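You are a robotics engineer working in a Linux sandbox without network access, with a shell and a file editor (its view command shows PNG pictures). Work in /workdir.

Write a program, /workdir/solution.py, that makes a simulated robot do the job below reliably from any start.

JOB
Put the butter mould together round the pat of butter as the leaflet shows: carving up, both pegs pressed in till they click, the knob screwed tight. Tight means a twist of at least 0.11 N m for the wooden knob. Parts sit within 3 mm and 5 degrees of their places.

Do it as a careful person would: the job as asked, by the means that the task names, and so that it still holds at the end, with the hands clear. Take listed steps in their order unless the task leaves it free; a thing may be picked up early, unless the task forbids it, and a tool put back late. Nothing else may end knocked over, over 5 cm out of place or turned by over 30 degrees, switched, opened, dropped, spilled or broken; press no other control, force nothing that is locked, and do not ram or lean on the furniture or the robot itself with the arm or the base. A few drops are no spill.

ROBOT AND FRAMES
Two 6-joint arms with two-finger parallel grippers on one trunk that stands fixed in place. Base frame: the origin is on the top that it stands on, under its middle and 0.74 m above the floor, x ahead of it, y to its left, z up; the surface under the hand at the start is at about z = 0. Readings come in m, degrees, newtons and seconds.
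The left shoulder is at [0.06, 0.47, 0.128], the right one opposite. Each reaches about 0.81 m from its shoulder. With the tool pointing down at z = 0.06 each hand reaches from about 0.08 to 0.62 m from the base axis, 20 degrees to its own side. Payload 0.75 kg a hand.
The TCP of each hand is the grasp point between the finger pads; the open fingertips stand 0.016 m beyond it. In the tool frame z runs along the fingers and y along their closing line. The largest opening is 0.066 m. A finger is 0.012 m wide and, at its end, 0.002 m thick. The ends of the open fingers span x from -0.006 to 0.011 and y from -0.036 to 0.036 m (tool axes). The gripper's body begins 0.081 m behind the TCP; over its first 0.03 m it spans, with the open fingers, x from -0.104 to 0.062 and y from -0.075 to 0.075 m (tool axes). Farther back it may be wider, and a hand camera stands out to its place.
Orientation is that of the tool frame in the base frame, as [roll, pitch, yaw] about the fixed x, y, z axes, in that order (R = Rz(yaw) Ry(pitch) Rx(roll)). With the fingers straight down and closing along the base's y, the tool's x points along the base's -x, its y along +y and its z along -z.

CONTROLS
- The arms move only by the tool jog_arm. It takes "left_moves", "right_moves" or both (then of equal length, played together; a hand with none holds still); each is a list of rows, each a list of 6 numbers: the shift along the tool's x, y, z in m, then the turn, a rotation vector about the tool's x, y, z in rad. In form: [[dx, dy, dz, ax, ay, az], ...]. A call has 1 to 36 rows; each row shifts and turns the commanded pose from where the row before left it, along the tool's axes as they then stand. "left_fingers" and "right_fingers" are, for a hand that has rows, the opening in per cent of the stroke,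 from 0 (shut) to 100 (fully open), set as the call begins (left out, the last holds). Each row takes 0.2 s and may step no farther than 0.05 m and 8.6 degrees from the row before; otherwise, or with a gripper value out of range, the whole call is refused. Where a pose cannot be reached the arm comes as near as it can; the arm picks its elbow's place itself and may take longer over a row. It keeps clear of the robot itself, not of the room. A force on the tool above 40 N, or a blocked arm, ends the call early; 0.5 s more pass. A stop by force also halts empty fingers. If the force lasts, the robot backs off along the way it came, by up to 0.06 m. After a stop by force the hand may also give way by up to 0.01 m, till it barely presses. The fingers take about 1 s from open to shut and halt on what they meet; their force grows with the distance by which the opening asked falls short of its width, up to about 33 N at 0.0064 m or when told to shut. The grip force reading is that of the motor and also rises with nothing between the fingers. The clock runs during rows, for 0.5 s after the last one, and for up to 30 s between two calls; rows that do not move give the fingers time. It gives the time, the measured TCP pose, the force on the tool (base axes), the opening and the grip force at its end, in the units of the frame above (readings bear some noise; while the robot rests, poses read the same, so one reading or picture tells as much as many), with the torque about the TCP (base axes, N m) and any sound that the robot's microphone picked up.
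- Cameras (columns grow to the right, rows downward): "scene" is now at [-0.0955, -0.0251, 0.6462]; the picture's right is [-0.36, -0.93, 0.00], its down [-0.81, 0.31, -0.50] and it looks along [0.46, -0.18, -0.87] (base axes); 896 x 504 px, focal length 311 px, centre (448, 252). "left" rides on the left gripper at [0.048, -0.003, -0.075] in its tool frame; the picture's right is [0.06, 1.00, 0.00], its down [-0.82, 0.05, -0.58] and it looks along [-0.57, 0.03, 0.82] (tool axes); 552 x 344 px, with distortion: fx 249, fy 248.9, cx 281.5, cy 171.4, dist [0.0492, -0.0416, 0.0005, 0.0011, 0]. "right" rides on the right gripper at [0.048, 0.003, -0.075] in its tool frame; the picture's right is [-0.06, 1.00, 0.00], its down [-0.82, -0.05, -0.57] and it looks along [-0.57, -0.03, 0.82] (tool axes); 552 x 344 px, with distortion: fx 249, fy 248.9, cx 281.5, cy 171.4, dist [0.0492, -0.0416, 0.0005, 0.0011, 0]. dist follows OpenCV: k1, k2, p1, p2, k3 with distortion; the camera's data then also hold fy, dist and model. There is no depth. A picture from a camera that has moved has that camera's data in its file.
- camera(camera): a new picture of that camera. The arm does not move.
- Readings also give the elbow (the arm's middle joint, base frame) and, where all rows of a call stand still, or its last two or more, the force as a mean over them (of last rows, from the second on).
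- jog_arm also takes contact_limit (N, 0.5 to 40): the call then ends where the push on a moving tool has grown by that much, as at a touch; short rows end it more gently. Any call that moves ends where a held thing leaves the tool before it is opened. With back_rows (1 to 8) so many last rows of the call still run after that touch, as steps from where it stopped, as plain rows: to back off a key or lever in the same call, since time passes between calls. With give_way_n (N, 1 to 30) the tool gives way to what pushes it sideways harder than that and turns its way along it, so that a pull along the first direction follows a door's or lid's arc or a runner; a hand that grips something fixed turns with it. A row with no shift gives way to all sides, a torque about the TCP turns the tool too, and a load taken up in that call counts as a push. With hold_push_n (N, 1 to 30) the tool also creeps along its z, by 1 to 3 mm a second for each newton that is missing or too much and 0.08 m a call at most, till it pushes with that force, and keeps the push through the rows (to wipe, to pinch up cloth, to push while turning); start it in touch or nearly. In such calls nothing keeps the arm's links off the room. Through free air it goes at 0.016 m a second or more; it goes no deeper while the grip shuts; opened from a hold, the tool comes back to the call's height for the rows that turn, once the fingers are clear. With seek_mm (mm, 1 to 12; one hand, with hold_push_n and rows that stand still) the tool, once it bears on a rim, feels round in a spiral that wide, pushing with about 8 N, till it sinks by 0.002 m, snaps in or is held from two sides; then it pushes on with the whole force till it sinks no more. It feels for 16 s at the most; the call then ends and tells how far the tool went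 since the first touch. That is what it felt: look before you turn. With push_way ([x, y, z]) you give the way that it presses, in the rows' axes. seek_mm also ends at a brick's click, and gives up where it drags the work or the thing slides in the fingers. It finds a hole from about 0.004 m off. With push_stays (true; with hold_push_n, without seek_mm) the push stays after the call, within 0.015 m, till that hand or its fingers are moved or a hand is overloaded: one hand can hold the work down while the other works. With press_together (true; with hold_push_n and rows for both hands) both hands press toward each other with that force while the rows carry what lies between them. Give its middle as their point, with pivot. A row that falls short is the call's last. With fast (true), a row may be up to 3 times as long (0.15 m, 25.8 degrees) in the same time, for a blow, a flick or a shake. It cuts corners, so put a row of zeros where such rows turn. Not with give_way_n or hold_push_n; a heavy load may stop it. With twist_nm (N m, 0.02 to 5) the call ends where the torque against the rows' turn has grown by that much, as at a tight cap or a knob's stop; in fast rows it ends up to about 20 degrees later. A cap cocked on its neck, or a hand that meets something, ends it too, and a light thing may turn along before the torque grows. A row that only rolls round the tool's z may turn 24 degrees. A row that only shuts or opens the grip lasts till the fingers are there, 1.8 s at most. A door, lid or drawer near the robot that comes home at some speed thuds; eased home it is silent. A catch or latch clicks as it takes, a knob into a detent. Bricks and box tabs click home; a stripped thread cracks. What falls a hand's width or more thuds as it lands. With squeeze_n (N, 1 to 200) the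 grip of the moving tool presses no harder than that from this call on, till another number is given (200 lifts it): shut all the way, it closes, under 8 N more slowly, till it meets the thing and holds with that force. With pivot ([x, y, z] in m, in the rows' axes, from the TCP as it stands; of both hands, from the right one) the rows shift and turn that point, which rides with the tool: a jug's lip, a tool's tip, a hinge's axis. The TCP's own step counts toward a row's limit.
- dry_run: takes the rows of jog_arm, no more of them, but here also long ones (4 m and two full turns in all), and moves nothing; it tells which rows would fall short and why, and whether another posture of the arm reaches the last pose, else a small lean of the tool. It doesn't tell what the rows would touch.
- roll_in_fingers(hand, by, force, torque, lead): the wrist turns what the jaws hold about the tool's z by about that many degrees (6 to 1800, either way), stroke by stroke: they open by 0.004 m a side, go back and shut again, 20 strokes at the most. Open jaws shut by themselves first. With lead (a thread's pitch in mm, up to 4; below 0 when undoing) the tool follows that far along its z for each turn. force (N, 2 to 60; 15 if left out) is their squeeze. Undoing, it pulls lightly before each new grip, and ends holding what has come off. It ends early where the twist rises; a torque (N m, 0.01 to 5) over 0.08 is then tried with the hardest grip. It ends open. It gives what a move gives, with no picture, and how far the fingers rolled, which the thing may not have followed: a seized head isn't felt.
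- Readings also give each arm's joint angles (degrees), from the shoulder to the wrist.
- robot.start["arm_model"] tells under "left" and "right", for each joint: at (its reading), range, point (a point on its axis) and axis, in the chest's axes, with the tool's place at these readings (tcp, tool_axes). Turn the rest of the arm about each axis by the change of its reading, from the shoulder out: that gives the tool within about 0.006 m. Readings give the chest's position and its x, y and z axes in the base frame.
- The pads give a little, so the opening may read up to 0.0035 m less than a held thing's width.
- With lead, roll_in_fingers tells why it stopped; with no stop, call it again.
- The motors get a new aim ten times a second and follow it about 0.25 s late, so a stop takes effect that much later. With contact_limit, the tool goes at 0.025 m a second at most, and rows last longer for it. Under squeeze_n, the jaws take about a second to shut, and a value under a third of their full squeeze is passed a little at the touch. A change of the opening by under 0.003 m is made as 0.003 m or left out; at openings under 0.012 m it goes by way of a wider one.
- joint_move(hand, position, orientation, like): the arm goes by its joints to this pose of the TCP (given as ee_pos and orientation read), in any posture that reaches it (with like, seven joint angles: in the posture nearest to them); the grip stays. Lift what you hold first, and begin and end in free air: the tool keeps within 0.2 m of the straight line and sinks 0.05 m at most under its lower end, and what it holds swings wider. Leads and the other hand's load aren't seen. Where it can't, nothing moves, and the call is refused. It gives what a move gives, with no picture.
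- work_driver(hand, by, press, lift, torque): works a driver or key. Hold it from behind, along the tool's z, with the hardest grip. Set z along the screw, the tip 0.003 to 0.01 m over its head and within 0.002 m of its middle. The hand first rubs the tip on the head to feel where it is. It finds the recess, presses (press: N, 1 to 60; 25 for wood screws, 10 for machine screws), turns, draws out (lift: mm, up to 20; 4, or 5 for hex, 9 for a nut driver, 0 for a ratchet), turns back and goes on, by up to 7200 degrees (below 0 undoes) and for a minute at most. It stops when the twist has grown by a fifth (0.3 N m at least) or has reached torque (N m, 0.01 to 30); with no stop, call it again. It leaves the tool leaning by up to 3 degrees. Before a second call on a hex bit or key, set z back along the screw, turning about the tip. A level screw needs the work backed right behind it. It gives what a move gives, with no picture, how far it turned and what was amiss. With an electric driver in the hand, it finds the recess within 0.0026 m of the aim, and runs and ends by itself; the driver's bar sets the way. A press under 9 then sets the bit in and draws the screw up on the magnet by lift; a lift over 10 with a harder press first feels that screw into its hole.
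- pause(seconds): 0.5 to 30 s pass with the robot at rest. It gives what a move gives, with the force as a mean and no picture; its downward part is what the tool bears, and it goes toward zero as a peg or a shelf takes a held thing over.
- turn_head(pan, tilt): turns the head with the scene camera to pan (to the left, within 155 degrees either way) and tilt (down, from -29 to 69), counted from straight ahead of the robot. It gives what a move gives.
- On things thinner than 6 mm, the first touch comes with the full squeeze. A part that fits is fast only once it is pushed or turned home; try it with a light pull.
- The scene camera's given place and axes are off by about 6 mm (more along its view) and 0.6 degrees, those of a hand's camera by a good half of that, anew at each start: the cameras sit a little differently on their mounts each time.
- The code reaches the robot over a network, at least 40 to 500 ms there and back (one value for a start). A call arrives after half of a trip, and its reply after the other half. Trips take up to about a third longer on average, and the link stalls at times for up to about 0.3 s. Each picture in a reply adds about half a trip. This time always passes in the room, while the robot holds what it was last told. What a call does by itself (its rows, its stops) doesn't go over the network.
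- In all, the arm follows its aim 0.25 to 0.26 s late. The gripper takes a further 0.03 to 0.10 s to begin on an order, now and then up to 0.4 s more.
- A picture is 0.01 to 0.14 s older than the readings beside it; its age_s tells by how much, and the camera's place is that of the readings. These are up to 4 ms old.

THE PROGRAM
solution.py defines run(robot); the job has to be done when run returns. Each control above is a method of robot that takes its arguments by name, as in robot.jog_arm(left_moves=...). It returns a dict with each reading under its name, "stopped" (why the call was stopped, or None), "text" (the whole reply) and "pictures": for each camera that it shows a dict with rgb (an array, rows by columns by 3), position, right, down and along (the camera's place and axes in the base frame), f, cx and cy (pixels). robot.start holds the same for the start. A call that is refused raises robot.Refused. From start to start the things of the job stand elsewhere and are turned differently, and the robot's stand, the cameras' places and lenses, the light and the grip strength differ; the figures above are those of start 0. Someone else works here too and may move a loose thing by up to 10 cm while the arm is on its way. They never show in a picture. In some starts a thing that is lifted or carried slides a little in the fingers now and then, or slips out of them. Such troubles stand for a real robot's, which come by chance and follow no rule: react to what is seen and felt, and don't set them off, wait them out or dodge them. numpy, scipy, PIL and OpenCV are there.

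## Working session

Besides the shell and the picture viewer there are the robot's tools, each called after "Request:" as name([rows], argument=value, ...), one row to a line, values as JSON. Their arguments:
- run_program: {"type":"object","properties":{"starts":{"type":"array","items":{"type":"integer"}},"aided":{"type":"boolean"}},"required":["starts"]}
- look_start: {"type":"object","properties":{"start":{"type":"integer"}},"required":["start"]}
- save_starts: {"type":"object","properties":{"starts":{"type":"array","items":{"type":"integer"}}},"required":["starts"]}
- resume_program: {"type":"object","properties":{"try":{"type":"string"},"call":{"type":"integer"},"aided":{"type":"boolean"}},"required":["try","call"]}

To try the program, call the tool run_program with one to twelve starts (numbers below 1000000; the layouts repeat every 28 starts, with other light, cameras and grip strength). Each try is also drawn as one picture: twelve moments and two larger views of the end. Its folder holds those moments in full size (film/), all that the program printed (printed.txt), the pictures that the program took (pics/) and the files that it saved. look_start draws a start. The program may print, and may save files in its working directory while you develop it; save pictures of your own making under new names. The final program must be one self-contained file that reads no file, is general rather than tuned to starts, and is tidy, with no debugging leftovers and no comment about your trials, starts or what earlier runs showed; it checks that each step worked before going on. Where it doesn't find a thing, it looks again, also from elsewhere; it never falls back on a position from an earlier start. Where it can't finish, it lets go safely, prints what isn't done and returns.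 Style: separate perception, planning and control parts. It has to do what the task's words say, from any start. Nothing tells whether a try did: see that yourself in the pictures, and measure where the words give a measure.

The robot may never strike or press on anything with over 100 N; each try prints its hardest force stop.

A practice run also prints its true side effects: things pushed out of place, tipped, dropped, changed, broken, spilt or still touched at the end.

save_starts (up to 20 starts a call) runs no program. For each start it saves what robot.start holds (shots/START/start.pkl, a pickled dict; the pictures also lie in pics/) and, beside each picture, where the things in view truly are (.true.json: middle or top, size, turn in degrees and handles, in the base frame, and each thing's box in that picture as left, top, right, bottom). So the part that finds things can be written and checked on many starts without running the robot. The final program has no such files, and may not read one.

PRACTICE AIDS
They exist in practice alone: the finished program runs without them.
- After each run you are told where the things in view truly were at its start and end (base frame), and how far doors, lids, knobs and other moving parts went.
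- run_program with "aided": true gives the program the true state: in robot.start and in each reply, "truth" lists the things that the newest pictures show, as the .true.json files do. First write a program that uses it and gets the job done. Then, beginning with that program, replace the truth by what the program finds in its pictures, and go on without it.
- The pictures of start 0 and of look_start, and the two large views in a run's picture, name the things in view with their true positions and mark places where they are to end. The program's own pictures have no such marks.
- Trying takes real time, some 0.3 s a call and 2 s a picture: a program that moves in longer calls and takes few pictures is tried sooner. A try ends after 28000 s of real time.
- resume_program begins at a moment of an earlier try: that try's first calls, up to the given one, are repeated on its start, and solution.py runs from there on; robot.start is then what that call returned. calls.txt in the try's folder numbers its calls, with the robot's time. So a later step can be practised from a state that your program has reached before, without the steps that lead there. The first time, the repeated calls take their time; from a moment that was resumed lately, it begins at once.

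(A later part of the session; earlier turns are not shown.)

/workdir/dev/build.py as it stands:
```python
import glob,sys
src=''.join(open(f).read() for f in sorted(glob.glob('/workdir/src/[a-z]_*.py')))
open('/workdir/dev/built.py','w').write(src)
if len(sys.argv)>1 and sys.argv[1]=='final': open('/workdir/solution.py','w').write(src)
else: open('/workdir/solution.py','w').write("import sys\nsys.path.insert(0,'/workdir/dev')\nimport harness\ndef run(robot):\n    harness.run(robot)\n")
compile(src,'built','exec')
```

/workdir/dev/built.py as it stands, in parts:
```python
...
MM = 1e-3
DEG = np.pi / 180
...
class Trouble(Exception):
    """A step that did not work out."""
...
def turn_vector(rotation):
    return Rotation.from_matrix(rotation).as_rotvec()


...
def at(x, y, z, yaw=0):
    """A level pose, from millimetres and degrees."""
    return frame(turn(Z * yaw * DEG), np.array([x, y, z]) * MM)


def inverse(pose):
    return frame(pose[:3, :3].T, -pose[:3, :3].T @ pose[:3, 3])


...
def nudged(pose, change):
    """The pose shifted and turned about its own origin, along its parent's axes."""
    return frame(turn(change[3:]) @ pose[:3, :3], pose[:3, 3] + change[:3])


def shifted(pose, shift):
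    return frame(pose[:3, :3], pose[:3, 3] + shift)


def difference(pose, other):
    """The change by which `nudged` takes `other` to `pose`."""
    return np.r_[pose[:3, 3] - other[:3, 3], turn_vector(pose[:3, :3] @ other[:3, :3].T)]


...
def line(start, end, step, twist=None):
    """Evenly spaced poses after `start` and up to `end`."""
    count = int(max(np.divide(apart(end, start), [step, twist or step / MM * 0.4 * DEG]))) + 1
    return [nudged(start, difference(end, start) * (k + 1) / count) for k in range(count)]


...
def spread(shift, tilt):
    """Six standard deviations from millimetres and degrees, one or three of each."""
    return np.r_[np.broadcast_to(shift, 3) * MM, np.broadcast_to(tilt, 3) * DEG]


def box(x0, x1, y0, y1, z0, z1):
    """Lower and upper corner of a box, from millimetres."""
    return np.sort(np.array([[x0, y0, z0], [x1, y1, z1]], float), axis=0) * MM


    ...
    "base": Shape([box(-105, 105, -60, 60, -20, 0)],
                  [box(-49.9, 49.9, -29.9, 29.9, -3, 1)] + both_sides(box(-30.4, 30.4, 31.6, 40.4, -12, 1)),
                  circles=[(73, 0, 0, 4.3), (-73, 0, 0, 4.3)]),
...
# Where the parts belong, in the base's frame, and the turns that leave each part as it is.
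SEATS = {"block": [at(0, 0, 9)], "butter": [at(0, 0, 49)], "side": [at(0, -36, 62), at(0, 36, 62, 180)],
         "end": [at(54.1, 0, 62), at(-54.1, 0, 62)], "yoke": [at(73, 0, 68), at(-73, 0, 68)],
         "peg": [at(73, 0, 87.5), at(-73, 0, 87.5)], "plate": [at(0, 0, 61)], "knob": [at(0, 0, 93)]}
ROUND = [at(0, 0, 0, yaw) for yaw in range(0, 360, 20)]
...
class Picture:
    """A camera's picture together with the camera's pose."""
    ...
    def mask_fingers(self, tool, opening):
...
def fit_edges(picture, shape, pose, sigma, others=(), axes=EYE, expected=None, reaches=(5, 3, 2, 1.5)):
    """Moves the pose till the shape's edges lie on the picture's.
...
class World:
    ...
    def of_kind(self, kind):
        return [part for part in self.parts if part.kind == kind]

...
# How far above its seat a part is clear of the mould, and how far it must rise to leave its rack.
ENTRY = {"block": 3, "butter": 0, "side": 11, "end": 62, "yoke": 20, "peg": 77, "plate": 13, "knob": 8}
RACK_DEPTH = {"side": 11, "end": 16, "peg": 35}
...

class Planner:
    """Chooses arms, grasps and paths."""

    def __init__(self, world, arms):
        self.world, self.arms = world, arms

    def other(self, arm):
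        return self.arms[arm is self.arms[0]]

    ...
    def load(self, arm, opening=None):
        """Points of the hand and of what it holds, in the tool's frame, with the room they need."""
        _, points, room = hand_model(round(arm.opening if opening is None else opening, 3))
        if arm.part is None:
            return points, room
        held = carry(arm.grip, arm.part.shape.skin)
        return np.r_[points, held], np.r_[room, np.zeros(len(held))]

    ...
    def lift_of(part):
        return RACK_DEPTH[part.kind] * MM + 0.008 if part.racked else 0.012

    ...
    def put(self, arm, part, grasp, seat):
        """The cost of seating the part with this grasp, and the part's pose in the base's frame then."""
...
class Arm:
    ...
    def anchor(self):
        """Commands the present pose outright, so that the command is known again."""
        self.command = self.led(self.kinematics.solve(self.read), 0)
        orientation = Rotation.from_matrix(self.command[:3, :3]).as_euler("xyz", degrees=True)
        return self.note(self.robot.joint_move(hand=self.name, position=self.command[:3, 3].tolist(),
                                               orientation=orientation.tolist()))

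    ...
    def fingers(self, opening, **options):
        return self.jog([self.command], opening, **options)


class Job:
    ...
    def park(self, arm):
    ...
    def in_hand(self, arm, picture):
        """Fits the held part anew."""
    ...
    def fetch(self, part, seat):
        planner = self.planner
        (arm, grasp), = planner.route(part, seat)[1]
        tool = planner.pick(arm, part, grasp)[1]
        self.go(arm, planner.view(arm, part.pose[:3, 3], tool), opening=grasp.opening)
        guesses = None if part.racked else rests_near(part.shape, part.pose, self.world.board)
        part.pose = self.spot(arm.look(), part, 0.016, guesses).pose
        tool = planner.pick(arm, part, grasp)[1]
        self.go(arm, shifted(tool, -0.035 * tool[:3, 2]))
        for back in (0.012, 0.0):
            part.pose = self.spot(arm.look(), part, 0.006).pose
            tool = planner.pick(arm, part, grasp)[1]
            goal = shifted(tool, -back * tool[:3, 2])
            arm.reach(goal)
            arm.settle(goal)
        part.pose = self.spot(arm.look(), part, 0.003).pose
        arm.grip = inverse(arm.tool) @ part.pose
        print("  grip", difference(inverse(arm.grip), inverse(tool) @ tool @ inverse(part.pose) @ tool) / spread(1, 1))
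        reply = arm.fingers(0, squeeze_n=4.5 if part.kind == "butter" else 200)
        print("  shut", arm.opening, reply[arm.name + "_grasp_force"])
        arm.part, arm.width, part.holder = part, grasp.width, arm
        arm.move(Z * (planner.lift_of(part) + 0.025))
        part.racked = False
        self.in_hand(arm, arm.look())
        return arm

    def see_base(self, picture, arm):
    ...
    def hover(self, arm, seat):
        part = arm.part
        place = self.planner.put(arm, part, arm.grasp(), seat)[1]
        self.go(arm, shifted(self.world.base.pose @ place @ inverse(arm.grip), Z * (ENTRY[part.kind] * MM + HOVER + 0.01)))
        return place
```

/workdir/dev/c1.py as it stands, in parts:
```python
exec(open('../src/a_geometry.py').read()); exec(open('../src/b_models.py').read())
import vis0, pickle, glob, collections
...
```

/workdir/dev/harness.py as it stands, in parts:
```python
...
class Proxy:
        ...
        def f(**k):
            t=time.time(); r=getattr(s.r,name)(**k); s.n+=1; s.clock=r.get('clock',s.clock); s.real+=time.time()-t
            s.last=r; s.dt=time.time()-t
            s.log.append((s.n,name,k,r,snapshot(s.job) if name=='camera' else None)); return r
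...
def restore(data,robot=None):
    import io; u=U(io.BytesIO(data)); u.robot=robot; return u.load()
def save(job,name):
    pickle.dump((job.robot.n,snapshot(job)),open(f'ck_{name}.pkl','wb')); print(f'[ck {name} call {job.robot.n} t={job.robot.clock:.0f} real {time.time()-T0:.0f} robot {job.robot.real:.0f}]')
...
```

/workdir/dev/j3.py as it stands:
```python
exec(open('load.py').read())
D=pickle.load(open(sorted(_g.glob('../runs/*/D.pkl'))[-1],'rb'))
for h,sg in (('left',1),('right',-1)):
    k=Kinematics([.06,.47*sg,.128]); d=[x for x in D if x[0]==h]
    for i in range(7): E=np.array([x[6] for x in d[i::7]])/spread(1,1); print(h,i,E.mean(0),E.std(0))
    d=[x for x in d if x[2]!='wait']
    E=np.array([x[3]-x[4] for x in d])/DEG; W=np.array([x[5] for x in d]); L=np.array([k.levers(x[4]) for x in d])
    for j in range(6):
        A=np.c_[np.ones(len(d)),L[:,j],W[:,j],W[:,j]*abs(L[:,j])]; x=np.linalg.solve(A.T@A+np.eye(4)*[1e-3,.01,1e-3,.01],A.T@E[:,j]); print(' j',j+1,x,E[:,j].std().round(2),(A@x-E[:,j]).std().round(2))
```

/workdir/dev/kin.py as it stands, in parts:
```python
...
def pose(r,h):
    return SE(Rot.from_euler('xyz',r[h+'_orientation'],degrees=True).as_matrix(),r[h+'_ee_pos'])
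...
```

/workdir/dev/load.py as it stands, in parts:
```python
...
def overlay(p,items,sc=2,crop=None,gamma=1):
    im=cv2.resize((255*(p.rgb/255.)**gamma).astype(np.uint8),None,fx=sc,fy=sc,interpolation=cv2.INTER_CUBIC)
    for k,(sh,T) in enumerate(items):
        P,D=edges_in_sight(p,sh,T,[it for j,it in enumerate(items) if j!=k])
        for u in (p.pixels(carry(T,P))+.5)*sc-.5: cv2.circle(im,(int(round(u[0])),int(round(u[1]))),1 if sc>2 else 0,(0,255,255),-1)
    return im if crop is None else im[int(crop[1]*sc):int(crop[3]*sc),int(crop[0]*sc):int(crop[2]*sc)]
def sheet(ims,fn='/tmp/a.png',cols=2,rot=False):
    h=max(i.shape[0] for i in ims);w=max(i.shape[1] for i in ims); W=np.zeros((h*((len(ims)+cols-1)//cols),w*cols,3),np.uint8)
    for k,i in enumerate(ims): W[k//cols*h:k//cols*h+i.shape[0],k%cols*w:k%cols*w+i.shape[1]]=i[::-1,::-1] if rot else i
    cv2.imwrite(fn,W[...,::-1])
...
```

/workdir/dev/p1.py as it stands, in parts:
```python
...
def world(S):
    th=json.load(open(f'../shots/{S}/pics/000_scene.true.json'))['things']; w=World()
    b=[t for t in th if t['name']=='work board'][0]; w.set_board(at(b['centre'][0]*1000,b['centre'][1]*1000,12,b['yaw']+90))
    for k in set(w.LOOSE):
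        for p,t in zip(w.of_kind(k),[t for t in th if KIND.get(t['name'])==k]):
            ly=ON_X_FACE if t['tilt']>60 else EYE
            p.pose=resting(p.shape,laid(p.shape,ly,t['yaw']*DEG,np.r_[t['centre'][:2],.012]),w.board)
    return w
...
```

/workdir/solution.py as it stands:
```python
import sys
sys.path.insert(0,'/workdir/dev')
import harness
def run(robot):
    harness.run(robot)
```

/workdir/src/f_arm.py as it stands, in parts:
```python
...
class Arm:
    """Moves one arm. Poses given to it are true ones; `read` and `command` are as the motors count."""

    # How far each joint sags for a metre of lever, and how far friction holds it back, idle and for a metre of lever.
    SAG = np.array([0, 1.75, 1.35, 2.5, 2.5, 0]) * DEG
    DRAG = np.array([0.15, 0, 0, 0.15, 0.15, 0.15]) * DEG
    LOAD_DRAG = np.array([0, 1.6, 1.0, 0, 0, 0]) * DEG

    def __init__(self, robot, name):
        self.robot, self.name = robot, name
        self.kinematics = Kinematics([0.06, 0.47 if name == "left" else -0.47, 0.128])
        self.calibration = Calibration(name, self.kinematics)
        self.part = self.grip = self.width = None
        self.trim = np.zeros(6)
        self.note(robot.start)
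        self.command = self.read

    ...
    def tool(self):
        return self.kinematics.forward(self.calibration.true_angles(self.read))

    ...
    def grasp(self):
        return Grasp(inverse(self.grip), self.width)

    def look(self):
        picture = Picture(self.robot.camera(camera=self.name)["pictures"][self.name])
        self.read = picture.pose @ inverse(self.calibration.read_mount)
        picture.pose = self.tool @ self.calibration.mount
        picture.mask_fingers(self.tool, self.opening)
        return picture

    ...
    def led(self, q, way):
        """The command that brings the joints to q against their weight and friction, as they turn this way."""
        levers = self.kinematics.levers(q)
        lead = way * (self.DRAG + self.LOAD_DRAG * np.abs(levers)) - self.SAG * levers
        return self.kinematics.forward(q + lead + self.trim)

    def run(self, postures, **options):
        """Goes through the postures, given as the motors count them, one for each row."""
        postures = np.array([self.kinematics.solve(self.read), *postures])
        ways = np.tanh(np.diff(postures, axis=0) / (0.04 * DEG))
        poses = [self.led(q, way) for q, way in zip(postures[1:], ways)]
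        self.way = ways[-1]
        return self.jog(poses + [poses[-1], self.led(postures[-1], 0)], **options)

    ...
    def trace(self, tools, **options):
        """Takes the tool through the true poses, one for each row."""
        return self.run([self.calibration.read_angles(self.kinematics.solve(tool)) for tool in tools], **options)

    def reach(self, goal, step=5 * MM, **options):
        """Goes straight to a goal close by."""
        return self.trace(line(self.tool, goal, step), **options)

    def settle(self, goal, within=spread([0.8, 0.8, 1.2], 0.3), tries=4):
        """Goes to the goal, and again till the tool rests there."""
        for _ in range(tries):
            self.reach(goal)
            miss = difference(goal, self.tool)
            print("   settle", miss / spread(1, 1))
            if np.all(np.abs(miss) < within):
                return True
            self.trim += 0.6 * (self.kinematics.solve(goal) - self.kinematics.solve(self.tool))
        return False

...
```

```bash
cd /workdir/dev; python j3.py
```

```text
left 0 [ 0.36 -0.24 -0.22 -0.04 -0.12  0.03] [0.44 0.75 1.59 0.18 0.21 0.16]
left 1 [ 0.05  0.08 -0.42 -0.1  -0.04 -0.06] [0.52 0.42 1.11 0.14 0.13 0.17]
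left 2 [-0.01 -0.08  0.19 -0.04 -0.1   0.02] [0.43 0.43 0.79 0.13 0.13 0.17]
left 3 [-0.16 -0.08 -0.31 -0.02 -0.1  -0.02] [0.58 0.4  1.2  0.2  0.15 0.08]
left 4 [ 0.08 -0.19 -0.34 -0.02 -0.07 -0.  ] [0.46 0.46 1.2  0.17 0.13 0.08]
left 5 [ 0.33  0.16 -0.26 -0.01 -0.11  0.05] [0.55 0.64 0.94 0.14 0.16 0.09]
left 6 [ 0.02 -0.01  0.28 -0.03 -0.02  0.01] [0.12 0.17 0.4  0.06 0.07 0.02]
 j 1 [-0.    0.   -0.03  0.  ] 0.19 0.19
 j 2 [-0.31  0.9   0.01  0.01] 0.15 0.12
 j 3 [ 0.63 -1.52 -0.38  0.84] 0.16 0.12
 j 4 [ 0.04  0.05 -0.04 -0.03] 0.22 0.21
 j 5 [-0.09 -0.82 -0.07  0.08] 0.15 0.14
 j 6 [-0.01  0.   -0.05  0.  ] 0.32 0.31
right 0 [-0.04  0.55 -0.14  0.18 -0.   -0.03] [0.48 0.55 1.54 0.37 0.23 0.16]
right 1 [-0.03  0.27 -0.58  0.15 -0.   -0.05] [0.77 0.47 1.54 0.23 0.14 0.17]
right 2 [ 0.16  0.48  0.51  0.09 -0.09 -0.02] [0.57 0.52 0.88 0.21 0.14 0.15]
right 3 [-0.02  0.38 -0.3   0.09 -0.03  0.01] [0.65 0.36 1.52 0.28 0.18 0.11]
right 4 [ 0.01  0.45 -0.03  0.1  -0.03  0.02] [0.57 0.5  1.06 0.22 0.11 0.1 ]
right 5 [ 0.33  0.64  0.53  0.26 -0.08  0.02] [0.9  0.63 1.32 0.22 0.15 0.13]
right 6 [-0.03 -0.09 -0.01 -0.01  0.03 -0.01] [0.18 0.14 0.26 0.01 0.07 0.08]
 j 1 [ 0.02  0.   -0.04  0.  ] 0.24 0.24
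 j 2 [-0.36  0.95  0.09 -0.08] 0.23 0.14
 j 3 [ 0.79 -2.12  0.03 -0.25] 0.2 0.17
 j 4 [ 0.03 -0.16  0.08 -1.06] 0.23 0.23
 j 5 [-0.11 -0.21 -0.03  0.21] 0.19 0.19
 j 6 [0.02 0.   0.01 0.  ] 0.31 0.31
```

```bash
cd /workdir; python - <<'E'
s=open('src/f_arm.py').read()
a=s.index("    # How far each joint sags"); b=s.index("    def __init__(self, robot, name)")
s=s[:a]+'''    # How far each joint sags and how far its friction holds it back: by itself, and for a metre of lever.
    SAG = np.array([[0, -0.33, 0.55, 0, -0.1, 0], [0, 2.67, 0, 2.5, 2, 0]]) * DEG
    DRAG = np.array([[0.18, 0, 0.35, 0.17, 0.18, 0.17], [0, 1.6, 0, 0, 0, 0]]) * DEG

'''+s[b:]
s=s.replace("lead = way * (self.DRAG + self.LOAD_DRAG * np.abs(levers)) - self.SAG * levers","lead = way * (self.DRAG[0] + self.DRAG[1] * np.abs(levers)) - self.SAG[0] - self.SAG[1] * levers")
s=s.replace("self.trim += 0.6 *","self.trim += 0.4 *").replace("        self.way = ways[-1]\n","")
open('src/f_arm.py','w').write(s)
s=open('src/b_models.py').read()
s=s.replace("box(-49.9, 49.9, -29.9, 29.9, -3, 1)","box(-49.9, 49.9, -29.9, 29.9, -4, 1)").replace('"block": [at(0, 0, 9)], "butter": [at(0, 0, 49)]','"block": [at(0, 0, 8)], "butter": [at(0, 0, 48)]').replace('"plate": [at(0, 0, 61)], "knob": [at(0, 0, 93)]','"plate": [at(0, 0, 60)], "knob": [at(0, 0, 92)]')
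open('src/b_models.py','w').write(s)
s=open('src/e_planning.py').read()
s=s.replace('ENTRY = {"block": 3,','ENTRY = {"block": 4,')
open('src/e_planning.py','w').write(s)
s=open('src/g_job.py').read()
s=s.replace("            arm.reach(goal)\n            arm.settle(goal)\n","            arm.settle(goal)\n").replace("arm.move(Z * (planner.lift_of(part) + 0.025))","arm.reach(shifted(arm.tool, Z * (planner.lift_of(part) + 0.01)))")
open('src/g_job.py','w').write(s)
E
cat > dev/exp.py <<'E'
from built import *
import built,harness,time,pickle
from harness import save
RESUME=('015_start28','end')
S=spread(1,1)
def quiet(f,*a):
    import io,contextlib
    with contextlib.redirect_stdout(io.StringIO()): return f(*a)
def main(job):
    a=job.arms[0]; a.trim=np.zeros(6); place=job.planner.put(a,a.part,a.grasp(),SEATS['block'][0])[1]; rng=np.random.default_rng(1)
    def see(tag):
        p=a.look(); f=quiet(job.in_hand,a,p); B=quiet(job.see_base,p,a)
        if tag: print(tag,difference(inverse(B)@a.tool@a.grip,place)/S,'q',round(f.quality,2),B[:2,3]*1000,a.force,'pitch',(turn_vector(a.grip[:3,:3].T@g0[:3,:3])/DEG))
        return B
    g0=a.grip
    for k in range(12):
        B=see(''); goal=B@place@inverse(a.grip); a.reach(shifted(goal,Z*9*MM)); B=see(''); 
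        off=np.r_[rng.uniform(-1.5,1.5,2),0]*MM; goal=shifted(B@place@inverse(a.grip),off)
        a.trace(line(a.tool,shifted(goal,-Z*1*MM),1.5*MM)); print('offset',off*1000); B=see(' plain')
        if (inverse(B)@a.tool@a.grip)[2,3]-place[2,3]>1.2*MM:
            t=np.arange(1,31); r=2.2*MM*np.minimum(t/18,(31-t)/4).clip(0,1)
            a.trace([nudged(goal,np.array([ri*np.cos(ti*.9),ri*np.sin(ti*.9),-1*MM,0,0,0.5*DEG*np.sin(ti*1.4)*ri/(2*MM)])) for ti,ri in zip(t,r)]); see(' wiggle')
        a.reach(shifted(a.tool,Z*12*MM),3*MM)
E
python dev/build.py
```

```text
(no output)
```

Request:
resume_program(try="015_start28", call=53)

```text
start 28: the program ran to its end; ended at 286 s after 86 calls; force stops 0; side effects: mould print is still touched; picture: runs/018_start28/film.png
truly, at the start (base frame, m): butter mould base middle [0.315, -0.06, 0.022], turned -90.0 degrees; carved print block middle [0.235, 0.264, 0.018], turned 169.0 degrees; butter pat middle [0.385, 0.116, 0.034], turned 1.0 degrees; grooved side board middle [0.423, -0.295, 0.052], turned -90.0 degrees; grooved side board middle [0.487, -0.295, 0.052], turned -90.0 degrees; end board middle [0.295, -0.221, 0.043], turned -90.0 degrees; end board middle [0.295, -0.269, 0.043], turned -90.0 degrees; clamp yoke middle [0.19, -0.256, 0.023], turned 128.0 degrees; clamp yoke middle [0.272, -0.431, 0.029], turned 172.0 degrees; press plate middle [0.48, 0.14, 0.022], turned -90.0 degrees; locking peg middle [0.465, -0.032, 0.06], turned -90.0 degrees; locking peg middle [0.465, -0.088, 0.06], turned -90.0 degrees; wooden knob middle [0.401, 0.306, 0.028], turned -9.0 degrees; work board middle [0.38, -0.06, 0.024], turned -90.0 degrees; butter mould leaflet middle [0.645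, 0.21, 0.133], turned -90.0 degrees
truly, at the end (base frame, m): butter mould base middle [0.316, -0.063, 0.022], turned -90.0 degrees; carved print block middle [0.315, -0.063, 0.042], turned -90.0 degrees; butter pat middle [0.385, 0.116, 0.034], turned 1.0 degrees; grooved side board middle [0.423, -0.295, 0.052], turned -90.0 degrees; grooved side board middle [0.487, -0.295, 0.052], turned -90.0 degrees; end board middle [0.295, -0.221, 0.043], turned -90.0 degrees; end board middle [0.295, -0.269, 0.043], turned -90.0 degrees; clamp yoke middle [0.19, -0.256, 0.023], turned 128.0 degrees; clamp yoke middle [0.272, -0.431, 0.029], turned 172.0 degrees; press plate middle [0.48, 0.14, 0.022], turned -90.0 degrees; locking peg middle [0.465, -0.032, 0.06], turned -90.0 degrees; locking peg middle [0.465, -0.088, 0.06], turned -90.0 degrees; work board middle [0.38, -0.06, 0.024], turned -90.0 degrees; butter mould leaflet middle [0.645, 0.21, 0.133], turned -90.0 degrees
offset [0.04 1.35 0.  ]
 plain [ 0.07 -0.4   2.15 -0.08  0.2  -0.09] q 0.86 [319.32 -59.84] [-6.5 13.6 -2.1] pitch [-0.04  0.01  0.01]
 wiggle [ 0.69 -0.06 -0.75  0.01  0.09 -0.11] q 0.86 [319.31 -59.76] [ 1.4 -3.3 -1. ] pitch [-0.02  0.02  0.  ]
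offset [-1.07  1.35  0.  ]
 plain [ 1.11  0.47  0.97  0.14 -0.14 -0.14] q 0.86 [319.26 -59.82] [-5.4  9.  -2.2] pitch [-0.02  0.02 -0.  ]
offset [-0.56 -0.23  0.  ]
 plain [-0.35 -0.39  1.98 -0.06  0.02 -0.09] q 0.86 [319.24 -59.96] [ 0.   2.  -0.5] pitch [-0.02  0.02  0.  ]
 wiggle [ 1.29  0.42 -0.34  0.18  0.61 -0.27] q 0.86 [319.82 -61.14] [-4.1  7.5 -3. ] pitch [0.02 0.78 0.04]
offset [ 0.98 -0.27  0.  ]
 plain [-0.03 -0.86  1.84 -0.07 -0.25 -0.16] q 0.86 [319.75 -61.36] [-4.9  9.4 -1.2] pitch [-0.02  0.71  0.02]
 wiggle [ 0.85 -0.04 -0.61 -0.13  0.22 -0.14] q 0.85 [320.42 -62.89] [ 1.2 -2.2 -0.8] pitch [-0.04  0.92  0.06]
offset [ 0.15 -1.42  0.  ]
 plain [-2.99 -2.03  4.26 -0.19  0.49  0.01] q 0.85 [320.46 -62.99] [ 1.4 -3.2  1.2] pitch [-0.07  1.16  0.05]
 wiggle [-2.21  0.4   0.68  0.03  2.42 -0.12] q 0.84 [320.69 -62.99] [  8.2 -15.7   5.1] pitch [-0.02  3.06  0.09]
offset [0.76 0.11 0.  ]
 plain [-0.83 -0.01  1.65  0.05  1.2  -0.12] q 0.84 [320.59 -62.88] [  5.9 -11.7   3.2] pitch [-0.05  4.11  0.09]
 wiggle [ 1.33  0.31 -0.6   0.09  0.69 -0.32] q 0.84 [321.11 -64.05] [ 2.4 -4.6 -0.2] pitch [-0.07  3.9   0.07]
offset [-0.51  0.87  0.  ]
 plain [ 1.39  0.65  0.41  0.04 -0.17 -0.01] q 0.84 [321.17 -64.24] [-6.4 11.1 -4. ] pitch [-0.1   3.78  0.07]
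offset [-0.59 -0.14  0.  ]
 plain [-0.06  0.57  2.34  0.11  0.6  -0.01] q 0.84 [321.21 -64.14] [ 1.7 -2.6  1.3] pitch [0.   4.31 0.08]
 wiggle [ 0.7   0.57 -0.55  0.08  0.89 -0.11] q 0.83 [321.32 -64.79] [ 0.9 -4.  -0.4] pitch [-0.04  4.48  0.09]
offset [-1.1  -0.29  0.  ]
 plain [ 0.7   0.51  0.39 -0.02 -0.24  0.16] q 0.83 [321.3 -64.8] [ 5.3 -9.2  1.6] pitch [-0.04  4.46  0.09]
offset [-0.89 -0.71  0.  ]
 plain [-0.49 -0.68  3.91 -0.24  0.03  0.14] q 0.84 [321.01 -64.4 ] [ 3.6 -6.5  1.8] pitch [-0.03  4.48  0.09]
 wiggle [ 0.8   0.43 -0.43 -0.03  0.82 -0.12] q 0.83 [321.1  -64.85] [ 3.3 -6.7 -0.9] pitch [0.06 5.14 0.08]
offset [ 0.75 -0.66  0.  ]
 plain [ 0.34 -0.26  0.26 -0.2   1.58 -0.19] q 0.82 [321.27 -64.9 ] [ 0.4 -0.7  0.6] pitch [-0.16  6.9   0.1 ]
offset [-0.04  1.44  0.  ]
 plain [ 1.48  0.67 -0.53 -0.13  0.32  0.03] q 0.82 [321.26 -65.06] [  8.3 -16.4   3.8] pitch [-0.2   7.11  0.09]
[ck end call 139 t=286 real 127 robot 122]
```

```bash
cd /workdir; python - <<'E'
s=open('src/g_job.py').read()
s+='''
    def sight_seat(self, arm, place, tag=""):
        """The tool's pose that would seat the held part, and how far off it is, in the base's axes."""
        picture = arm.look()
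        self.in_hand(arm, picture)
        base = self.see_base(picture, arm)
        off = difference(inverse(base) @ arm.tool @ arm.grip, place)
        print(" off", tag, off / spread(1, 1), arm.force)
        return base @ place @ inverse(arm.grip), off

    def insert(self, arm, place):
        entry = ENTRY[arm.part.kind] * MM
        for attempt in range(6):
            goal, off = self.sight_seat(arm, place, "above")
            if off[2] > entry + 9 * MM:
                arm.reach(shifted(goal, Z * (entry + 5 * MM)))
                goal, off = self.sight_seat(arm, place, "close")
            arm.settle(shifted(goal, Z * (entry + 3 * MM)), spread([1, 1, 2], 0.4), 3)
            pressed = shifted(goal, Z * (entry - 7 * MM))
            arm.reach(pressed, 1.5 * MM)
            for radius in (1.3 * MM, 2.6 * MM, None):
                height = arm.tool[2, 3] - goal[2, 3]
                print("   height", round((height - entry) / MM, 1), difference(arm.tool, goal) / spread(1, 1))
                if height < max(entry - 3 * MM, 0.8 * MM) or radius is None:
                    break
                arm.trace(spiral(pressed, radius))
            if radius is not None or height < max(entry - 3 * MM, 0.8 * MM):
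                goal[:2, 3] = arm.tool[:2, 3]
                arm.reach(shifted(goal, -Z * 6 * MM), 3 * MM)
                goal, off = self.sight_seat(arm, place, "in")
                if off[2] < 1.2 * MM:
                    return
            arm.reach(shifted(arm.tool, Z * (goal[2, 3] + entry + 6 * MM - arm.tool[2, 3])), 3 * MM)
        raise Trouble("no way in")

    def let_go(self, arm, seat):
        part = arm.part
        arm.trace([arm.tool])
        part.pose = arm.tool @ arm.grip
        arm.fingers(arm.grasp().release)
        part.holder, part.seat, arm.part = None, seat, None
        arm.reach(shifted(arm.tool, Z * 0.03))
'''
open('src/g_job.py','w').write(s)
s=open('src/e_planning.py').read()
s=s.replace('''class Planner:''','''def spiral(pose, radius):
    """Poses that feel round the given one, out to the radius and back, twisting a little."""
    count = int(12 + 7 * radius / MM)
    steps = np.arange(1, count + 1)
    reach = radius * np.minimum(steps / (count - 9), (count - steps) / 3).clip(0, 1)
    return [nudged(pose, r * np.array([np.cos(0.9 * k), np.sin(0.9 * k), 0, 0, 0, 5 * np.sin(1.4 * k)]))
            for k, r in zip(steps, reach)]


class Planner:''')
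open('src/e_planning.py','w').write(s)
E
cat > dev/exp.py <<'E'
from built import *
import built,harness,time,pickle
from harness import save
RESUME=('011_start28','cal')
S=spread(1,1)
def main(job):
    w=job.world
    for a in job.arms: a.trim=np.zeros(6); a.anchor()
    part=w.of_kind('block')[0]; seat=SEATS['block'][0]
    a=job.fetch(part,seat); place=job.hover(a,seat); job.insert(a,place); job.let_go(a,place); save(job,'block')
    part=w.of_kind('butter')[0]; seat=SEATS['butter'][0]
    a=job.fetch(part,seat); place=job.hover(a,seat); 
    for h in (8,0):
        g,off=job.sight_seat(a,place); a.settle(shifted(g,Z*h*MM))
    job.sight_seat(a,place); job.let_go(a,place); job.park(a); save(job,'butter')
E
python dev/build.py
```

```text
(no output)
```

Request:
resume_program(try="011_start28", call=28)

```text
start 28: the program ran to its end; ended at 192 s after 51 calls; force stops 0; side effects: none; picture: runs/019_start28/film.png
truly, at the start (base frame, m): butter mould base middle [0.315, -0.06, 0.022], turned -90.0 degrees; carved print block middle [0.235, 0.264, 0.018], turned 169.0 degrees; butter pat middle [0.385, 0.116, 0.034], turned 1.0 degrees; grooved side board middle [0.423, -0.295, 0.052], turned -90.0 degrees; grooved side board middle [0.487, -0.295, 0.052], turned -90.0 degrees; end board middle [0.295, -0.221, 0.043], turned -90.0 degrees; end board middle [0.295, -0.269, 0.043], turned -90.0 degrees; clamp yoke middle [0.19, -0.256, 0.023], turned 128.0 degrees; clamp yoke middle [0.272, -0.431, 0.029], turned 172.0 degrees; press plate middle [0.48, 0.14, 0.022], turned -90.0 degrees; locking peg middle [0.465, -0.032, 0.06], turned -90.0 degrees; locking peg middle [0.465, -0.088, 0.06], turned -90.0 degrees; wooden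 knob middle [0.401, 0.306, 0.028], turned -9.0 degrees; work board middle [0.38, -0.06, 0.024], turned -90.0 degrees; butter mould leaflet middle [0.645, 0.21, 0.133], turned -90.0 degrees
truly, at the end (base frame, m): butter mould base middle [0.315, -0.06, 0.022], turned -90.0 degrees; carved print block middle [0.316, -0.061, 0.034], turned -90.0 degrees; butter pat middle [0.315, -0.059, 0.06], turned -91.0 degrees; grooved side board middle [0.423, -0.295, 0.052], turned -90.0 degrees; grooved side board middle [0.487, -0.295, 0.052], turned -90.0 degrees; end board middle [0.295, -0.221, 0.043], turned -90.0 degrees; end board middle [0.295, -0.269, 0.043], turned -90.0 degrees; clamp yoke middle [0.19, -0.256, 0.023], turned 128.0 degrees; clamp yoke middle [0.272, -0.431, 0.029], turned 172.0 degrees; press plate middle [0.48, 0.14, 0.022], turned -90.0 degrees; locking peg middle [0.465, -0.032, 0.06], turned -90.0 degrees; locking peg middle [0.465, -0.088, 0.06], turned -90.0 degrees; wooden knob middle [0.401, 0.306, 0.028], turned -9.0 degrees
 -0.77  2.19 10.55  5.04]
  spot block 0.85 186 [-0.76  0.02  0.84 -0.65  0.03 -0.03]
   settle [-0.26  0.47 -0.25 -0.17 -0.3   0.02]
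   settle [ 0.34 -0.33  0.94 -0.16 -0.2   0.01]
  spot block 0.82 194 [-0.11 -0.07  0.51 -0.06 -0.03  0.05]
   settle [-0.8   0.48  0.15  0.04  0.14  0.11]
  spot block 0.73 224 [-0.14 -0.01 -0.01 -0.15  0.14  0.  ]
  grip [-0.77 -0.1  -0.03 -0.1   0.12 -0.21]
  shut 0.0577 24.9
  held 0.7 212 [ 0.   -0.36  0.12 -0.12 -0.06  0.02]
  held 0.72 212 [ 0.15  0.19 -0.02 -0.07  0.05 -0.05]
  base 0.99 46 [ 0.58 -0.04  0.9   0.02  0.12 -0.1 ]
 off above [ 1.11 -0.1  30.25 -0.41  0.21  0.05] [ 2.5 -5.5  1.9]
  held 0.73 212 [-0.    0.01 -0.   -0.05  0.01 -0.03]
  base 0.9 152 [ 0.16 -0.12  0.7   0.07  0.13  0.04]
 off close [ 0.87  0.07 11.13 -0.34  0.15 -0.19] [-1.3  0.9 -0.5]
   settle [ 0.56 -0.51 -0.74 -0.06  0.04 -0.17]
   height -3.0 [-0.15 -1.46  0.96 -0.24 -0.15  0.1 ]
  held 0.73 214 [-0.04 -0.02 -0.03  0.05  0.66  0.02]
  base 0.88 211 [-0.13 -0.02  0.87  0.1   0.12  0.02]
 off in [-2.01 -0.53 -0.44 -0.29 -0.16 -0.01] [ 5.5 -9.6  8.2]
[ck block call 53 t=141 real 25 robot 23]
  spot butter 0.95 192 [-2.27 -6.13  1.01  0.43  0.45 -1.35]
  spot butter 0.92 140 [ 0.38 -0.34  0.3  -0.12  0.37 -0.07]
   settle [-0.06  1.23 -0.66  0.12  0.18  0.02]
   settle [ 0.73  0.23  0.73  0.03 -0.21  0.08]
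  spot butter 0.94 136 [-0.64 -0.22  0.35  0.5  -0.25 -0.04]
   settle [-0.25 -0.19  0.61 -0.14 -0.09  0.01]
  spot butter 0.96 118 [ 0.04 -0.02  0.12 -0.13  0.05 -0.01]
  grip [ 0.05  0.24 -0.53  0.15  0.05 -0.07]
  shut 0.0522 2.7
  held 0.8 109 [ 0.01  0.35  1.42  0.46 -1.08  0.3 ]
  held 0.78 109 [ 0.16 -0.1   0.01  0.11 -0.03  0.23]
  base 0.99 17 [ 0.14 -0.    0.47  0.02 -0.    0.04]
 off  [ 0.56  2.06 20.85  0.13 -0.33 -0.7 ] [-2.   2.9 -3.4]
   settle [ 0.96 -0.01  2.44 -0.23 -0.03  0.13]
   settle [-0.76 -1.43  2.93 -0.13 -0.22 -0.21]
   settle [-0.35 -0.12  1.62 -0.03  0.17  0.07]
   settle [ 0.95 -0.31  1.33 -0.13 -0.22 -0.01]
  held 0.76 109 [-0.09  0.38 -0.01 -0.82  0.13 -0.79]
  base 0.99 19 [-0.1  -0.1   0.55  0.02 -0.   -0.09]
 off  [ 0.98  0.5   6.8  -0.4  -0.32  1.04] [ 0.  -0.8 -3.6]
   settle [ 0.81 -0.28  0.87 -0.17  0.05 -0.03]
   settle [ 0.19 -0.28  0.16  0.03 -0.13  0.12]
  held 0.76 107 [ 0.32 -0.02 -0.05 -0.25 -1.14  0.09]
  base 0.99 34 [0.02 0.47 0.7  0.   0.09 0.02]
 off  [ 0.28  0.32  0.92 -0.32  1.25 -0.22] [-2.7  4.7 -4.7]
[ck butter call 79 t=192 real 49 robot 47]
[ck end call 79 t=192 real 49 robot 47]
```

```bash
cd /workdir; cat $(ls -d runs/* | tail -1)/printed.txt | head -30
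```

```text
  spot block 0.92 188 [-0.66 -6.82 -0.77  2.19 10.55  5.04]
  spot block 0.85 186 [-0.76  0.02  0.84 -0.65  0.03 -0.03]
   settle [-0.26  0.47 -0.25 -0.17 -0.3   0.02]
   settle [ 0.34 -0.33  0.94 -0.16 -0.2   0.01]
  spot block 0.82 194 [-0.11 -0.07  0.51 -0.06 -0.03  0.05]
   settle [-0.8   0.48  0.15  0.04  0.14  0.11]
  spot block 0.73 224 [-0.14 -0.01 -0.01 -0.15  0.14  0.  ]
  grip [-0.77 -0.1  -0.03 -0.1   0.12 -0.21]
  shut 0.0577 24.9
  held 0.7 212 [ 0.   -0.36  0.12 -0.12 -0.06  0.02]
  held 0.72 212 [ 0.15  0.19 -0.02 -0.07  0.05 -0.05]
  base 0.99 46 [ 0.58 -0.04  0.9   0.02  0.12 -0.1 ]
 off above [ 1.11 -0.1  30.25 -0.41  0.21  0.05] [ 2.5 -5.5  1.9]
  held 0.73 212 [-0.    0.01 -0.   -0.05  0.01 -0.03]
  base 0.9 152 [ 0.16 -0.12  0.7   0.07  0.13  0.04]
 off close [ 0.87  0.07 11.13 -0.34  0.15 -0.19] [-1.3  0.9 -0.5]
   settle [ 0.56 -0.51 -0.74 -0.06  0.04 -0.17]
   height -3.0 [-0.15 -1.46  0.96 -0.24 -0.15  0.1 ]
  held 0.73 214 [-0.04 -0.02 -0.03  0.05  0.66  0.02]
  base 0.88 211 [-0.13 -0.02  0.87  0.1   0.12  0.02]
 off in [-2.01 -0.53 -0.44 -0.29 -0.16 -0.01] [ 5.5 -9.6  8.2]
[ck block call 53 t=141 real 25 robot 23]
  spot butter 0.95 192 [-2.27 -6.13  1.01  0.43  0.45 -1.35]
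  spot butter 0.92 140 [ 0.38 -0.34  0.3  -0.12  0.37 -0.07]
   settle [-0.06  1.23 -0.66  0.12  0.18  0.02]
   settle [ 0.73  0.23  0.73  0.03 -0.21  0.08]
  spot butter 0.94 136 [-0.64 -0.22  0.35  0.5  -0.25 -0.04]
   settle [-0.25 -0.19  0.61 -0.14 -0.09  0.01]
  spot butter 0.96 118 [ 0.04 -0.02  0.12 -0.13  0.05 -0.01]
  grip [ 0.05  0.24 -0.53  0.15  0.05 -0.07]
```

```bash
cd /workdir; python dev/show.py 019 7 12 13 15
```

```text
[32, 34, 37, 39, 42, 44, 46, 50, 55, 57, 60, 62, 65, 67, 72, 75]
```

View /tmp/a.png

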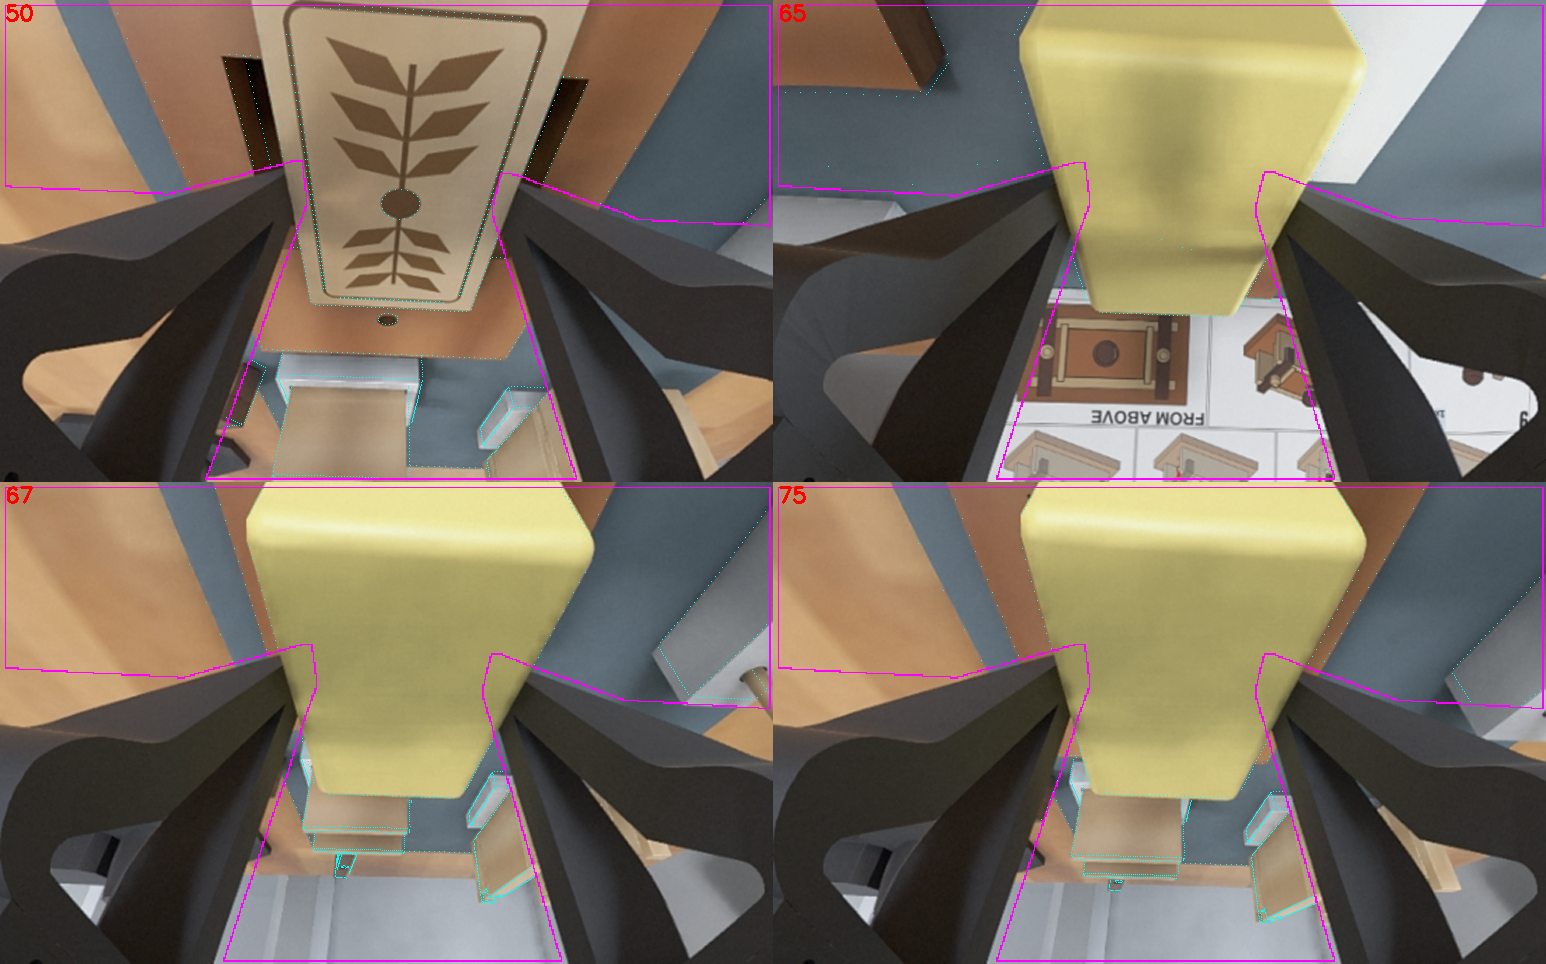

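```bash
cd /workdir/dev; cat >> load.py <<'E'
def shots(run):
    import harness
    st,L=pickle.load(open(sorted(_g.glob(f'/workdir/runs/{run}*'))[0]+'/log.pkl','rb')); out={}
    for n,name,kw,r,snap in L:
        if name!='camera': continue
        job=harness.restore(snap); cam=kw['camera']; p=Picture(r['pictures'][cam]); a=None
        if cam!='scene':
            a=job.arms[cam=='right']; a.read=p.pose@inverse(a.calibration.read_mount); p.pose=a.tool@a.calibration.mount; p.mask_fingers(a.tool,a.opening)
        out[n]=(p,a,job)
    return out
S=spread(1,1)
E
cat > k1.py <<'E'
exec(open('load.py').read())
D=shots('019'); sh=SHAPES['block']
for n in (34,39,50):
    p,a,job=D[n]; part=job.world.of_kind('block')[0]; T=a.tool@a.grip if a.part else part.pose
    for d in ((0,0,0),(2,0,0),(-2,0,0),(4,0,0),(-4,0,0),(0,0,2),(0,0,-2)):
        f=fit_edges(p,sh,T@at(*d),spread(5,3),expected=T); print(n,d,round(f.quality,2),f.count,difference(inverse(T)@f.pose,np.eye(4))/S,np.sqrt(np.diag(f.covariance))/S)
im=overlay(p,[(sh,T)],5,(190,150,380,260)); im2=cv2.resize(p.rgb[150:260,190:380],None,fx=5,fy=5,interpolation=cv2.INTER_CUBIC); sheet([im,im2],cols=1)
E
python k1.py
```

```text
34 (0, 0, 0) 0.83 165 [-0.25  0.14  1.13  0.62 -0.61 -0.07] [0.09 0.05 0.12 0.29 0.15 0.08]
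34 (2, 0, 0) 0.85 186 [ 0.75  0.12  0.84  0.67  0.11 -0.02] [0.05 0.05 0.11 0.29 0.13 0.07]
34 (-2, 0, 0) 0.8 142 [-3.44  0.13  0.86  0.6   0.24 -0.03] [0.21 0.08 0.13 0.42 0.21 0.08]
34 (4, 0, 0) 0.75 197 [ 1.41  0.11  0.66  0.68  0.58 -0.03] [0.05 0.05 0.11 0.29 0.13 0.08]
34 (-4, 0, 0) 0.81 141 [-5.27  0.09  0.86  0.92  0.17 -0.04] [0.22 0.08 0.13 0.41 0.23 0.08]
34 (0, 0, 2) 0.85 178 [ 0.34  0.14  0.96  0.58 -0.19 -0.05] [0.07 0.05 0.11 0.29 0.13 0.07]
34 (0, 0, -2) 0.64 162 [-0.8   0.07  0.27  0.18  2.44 -0.47] [0.08 0.07 0.17 0.41 0.19 0.11]
39 (0, 0, 0) 0.73 224 [ 0.14  0.04 -0.01  0.18 -0.1   0.  ] [0.03 0.04 0.06 0.19 0.08 0.05]
39 (2, 0, 0) 0.67 221 [ 0.82  0.07 -0.17  0.3   0.22  0.11] [0.03 0.05 0.06 0.2  0.08 0.06]
39 (-2, 0, 0) 0.71 202 [-1.01  0.06  0.25  0.08 -0.64 -0.04] [0.04 0.05 0.06 0.21 0.09 0.07]
39 (4, 0, 0) 0.44 248 [ 4.32 -0.28 -0.    1.66 -0.22 -0.02] [0.06 0.13 0.07 0.65 0.18 0.05]
39 (-4, 0, 0) 0.69 178 [-4.09  0.05  0.03  0.1  -0.16 -0.04] [0.2  0.07 0.07 0.28 0.13 0.05]
39 (0, 0, 2) 0.74 224 [ 0.14  0.04 -0.    0.18 -0.1  -0.  ] [0.03 0.04 0.06 0.19 0.08 0.05]
39 (0, 0, -2) 0.74 223 [ 0.14  0.04 -0.01  0.17 -0.1  -0.  ] [0.03 0.04 0.06 0.19 0.08 0.05]
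50 (0, 0, 0) 0.73 216 [ 0.03 -0.01  0.04 -0.05  0.66 -0.04] [0.05 0.03 0.06 0.07 0.2  0.06]
50 (2, 0, 0) 0.65 216 [ 0.7   0.   -0.11  0.11  1.    0.08] [0.05 0.03 0.06 0.07 0.21 0.07]
50 (-2, 0, 0) 0.72 198 [-1.13 -0.01  0.3  -0.19  0.13 -0.11] [0.05 0.04 0.06 0.07 0.21 0.06]
50 (4, 0, 0) 0.44 245 [ 4.25  0.18  0.24 -1.15  0.38 -0.11] [0.1  0.04 0.09 0.13 0.54 0.05]
50 (-4, 0, 0) 0.67 172 [-4.21  0.01  0.16 -0.21  0.54 -0.08] [0.06 0.22 0.07 0.13 0.29 0.06]
50 (0, 0, 2) 0.73 214 [ 0.03 -0.02  0.04 -0.04  0.66 -0.04] [0.05 0.03 0.06 0.07 0.2  0.06]
50 (0, 0, -2) 0.73 212 [-0.46 -0.02  0.17 -0.11  0.45 -0.07] [0.04 0.03 0.05 0.07 0.2  0.05]
```

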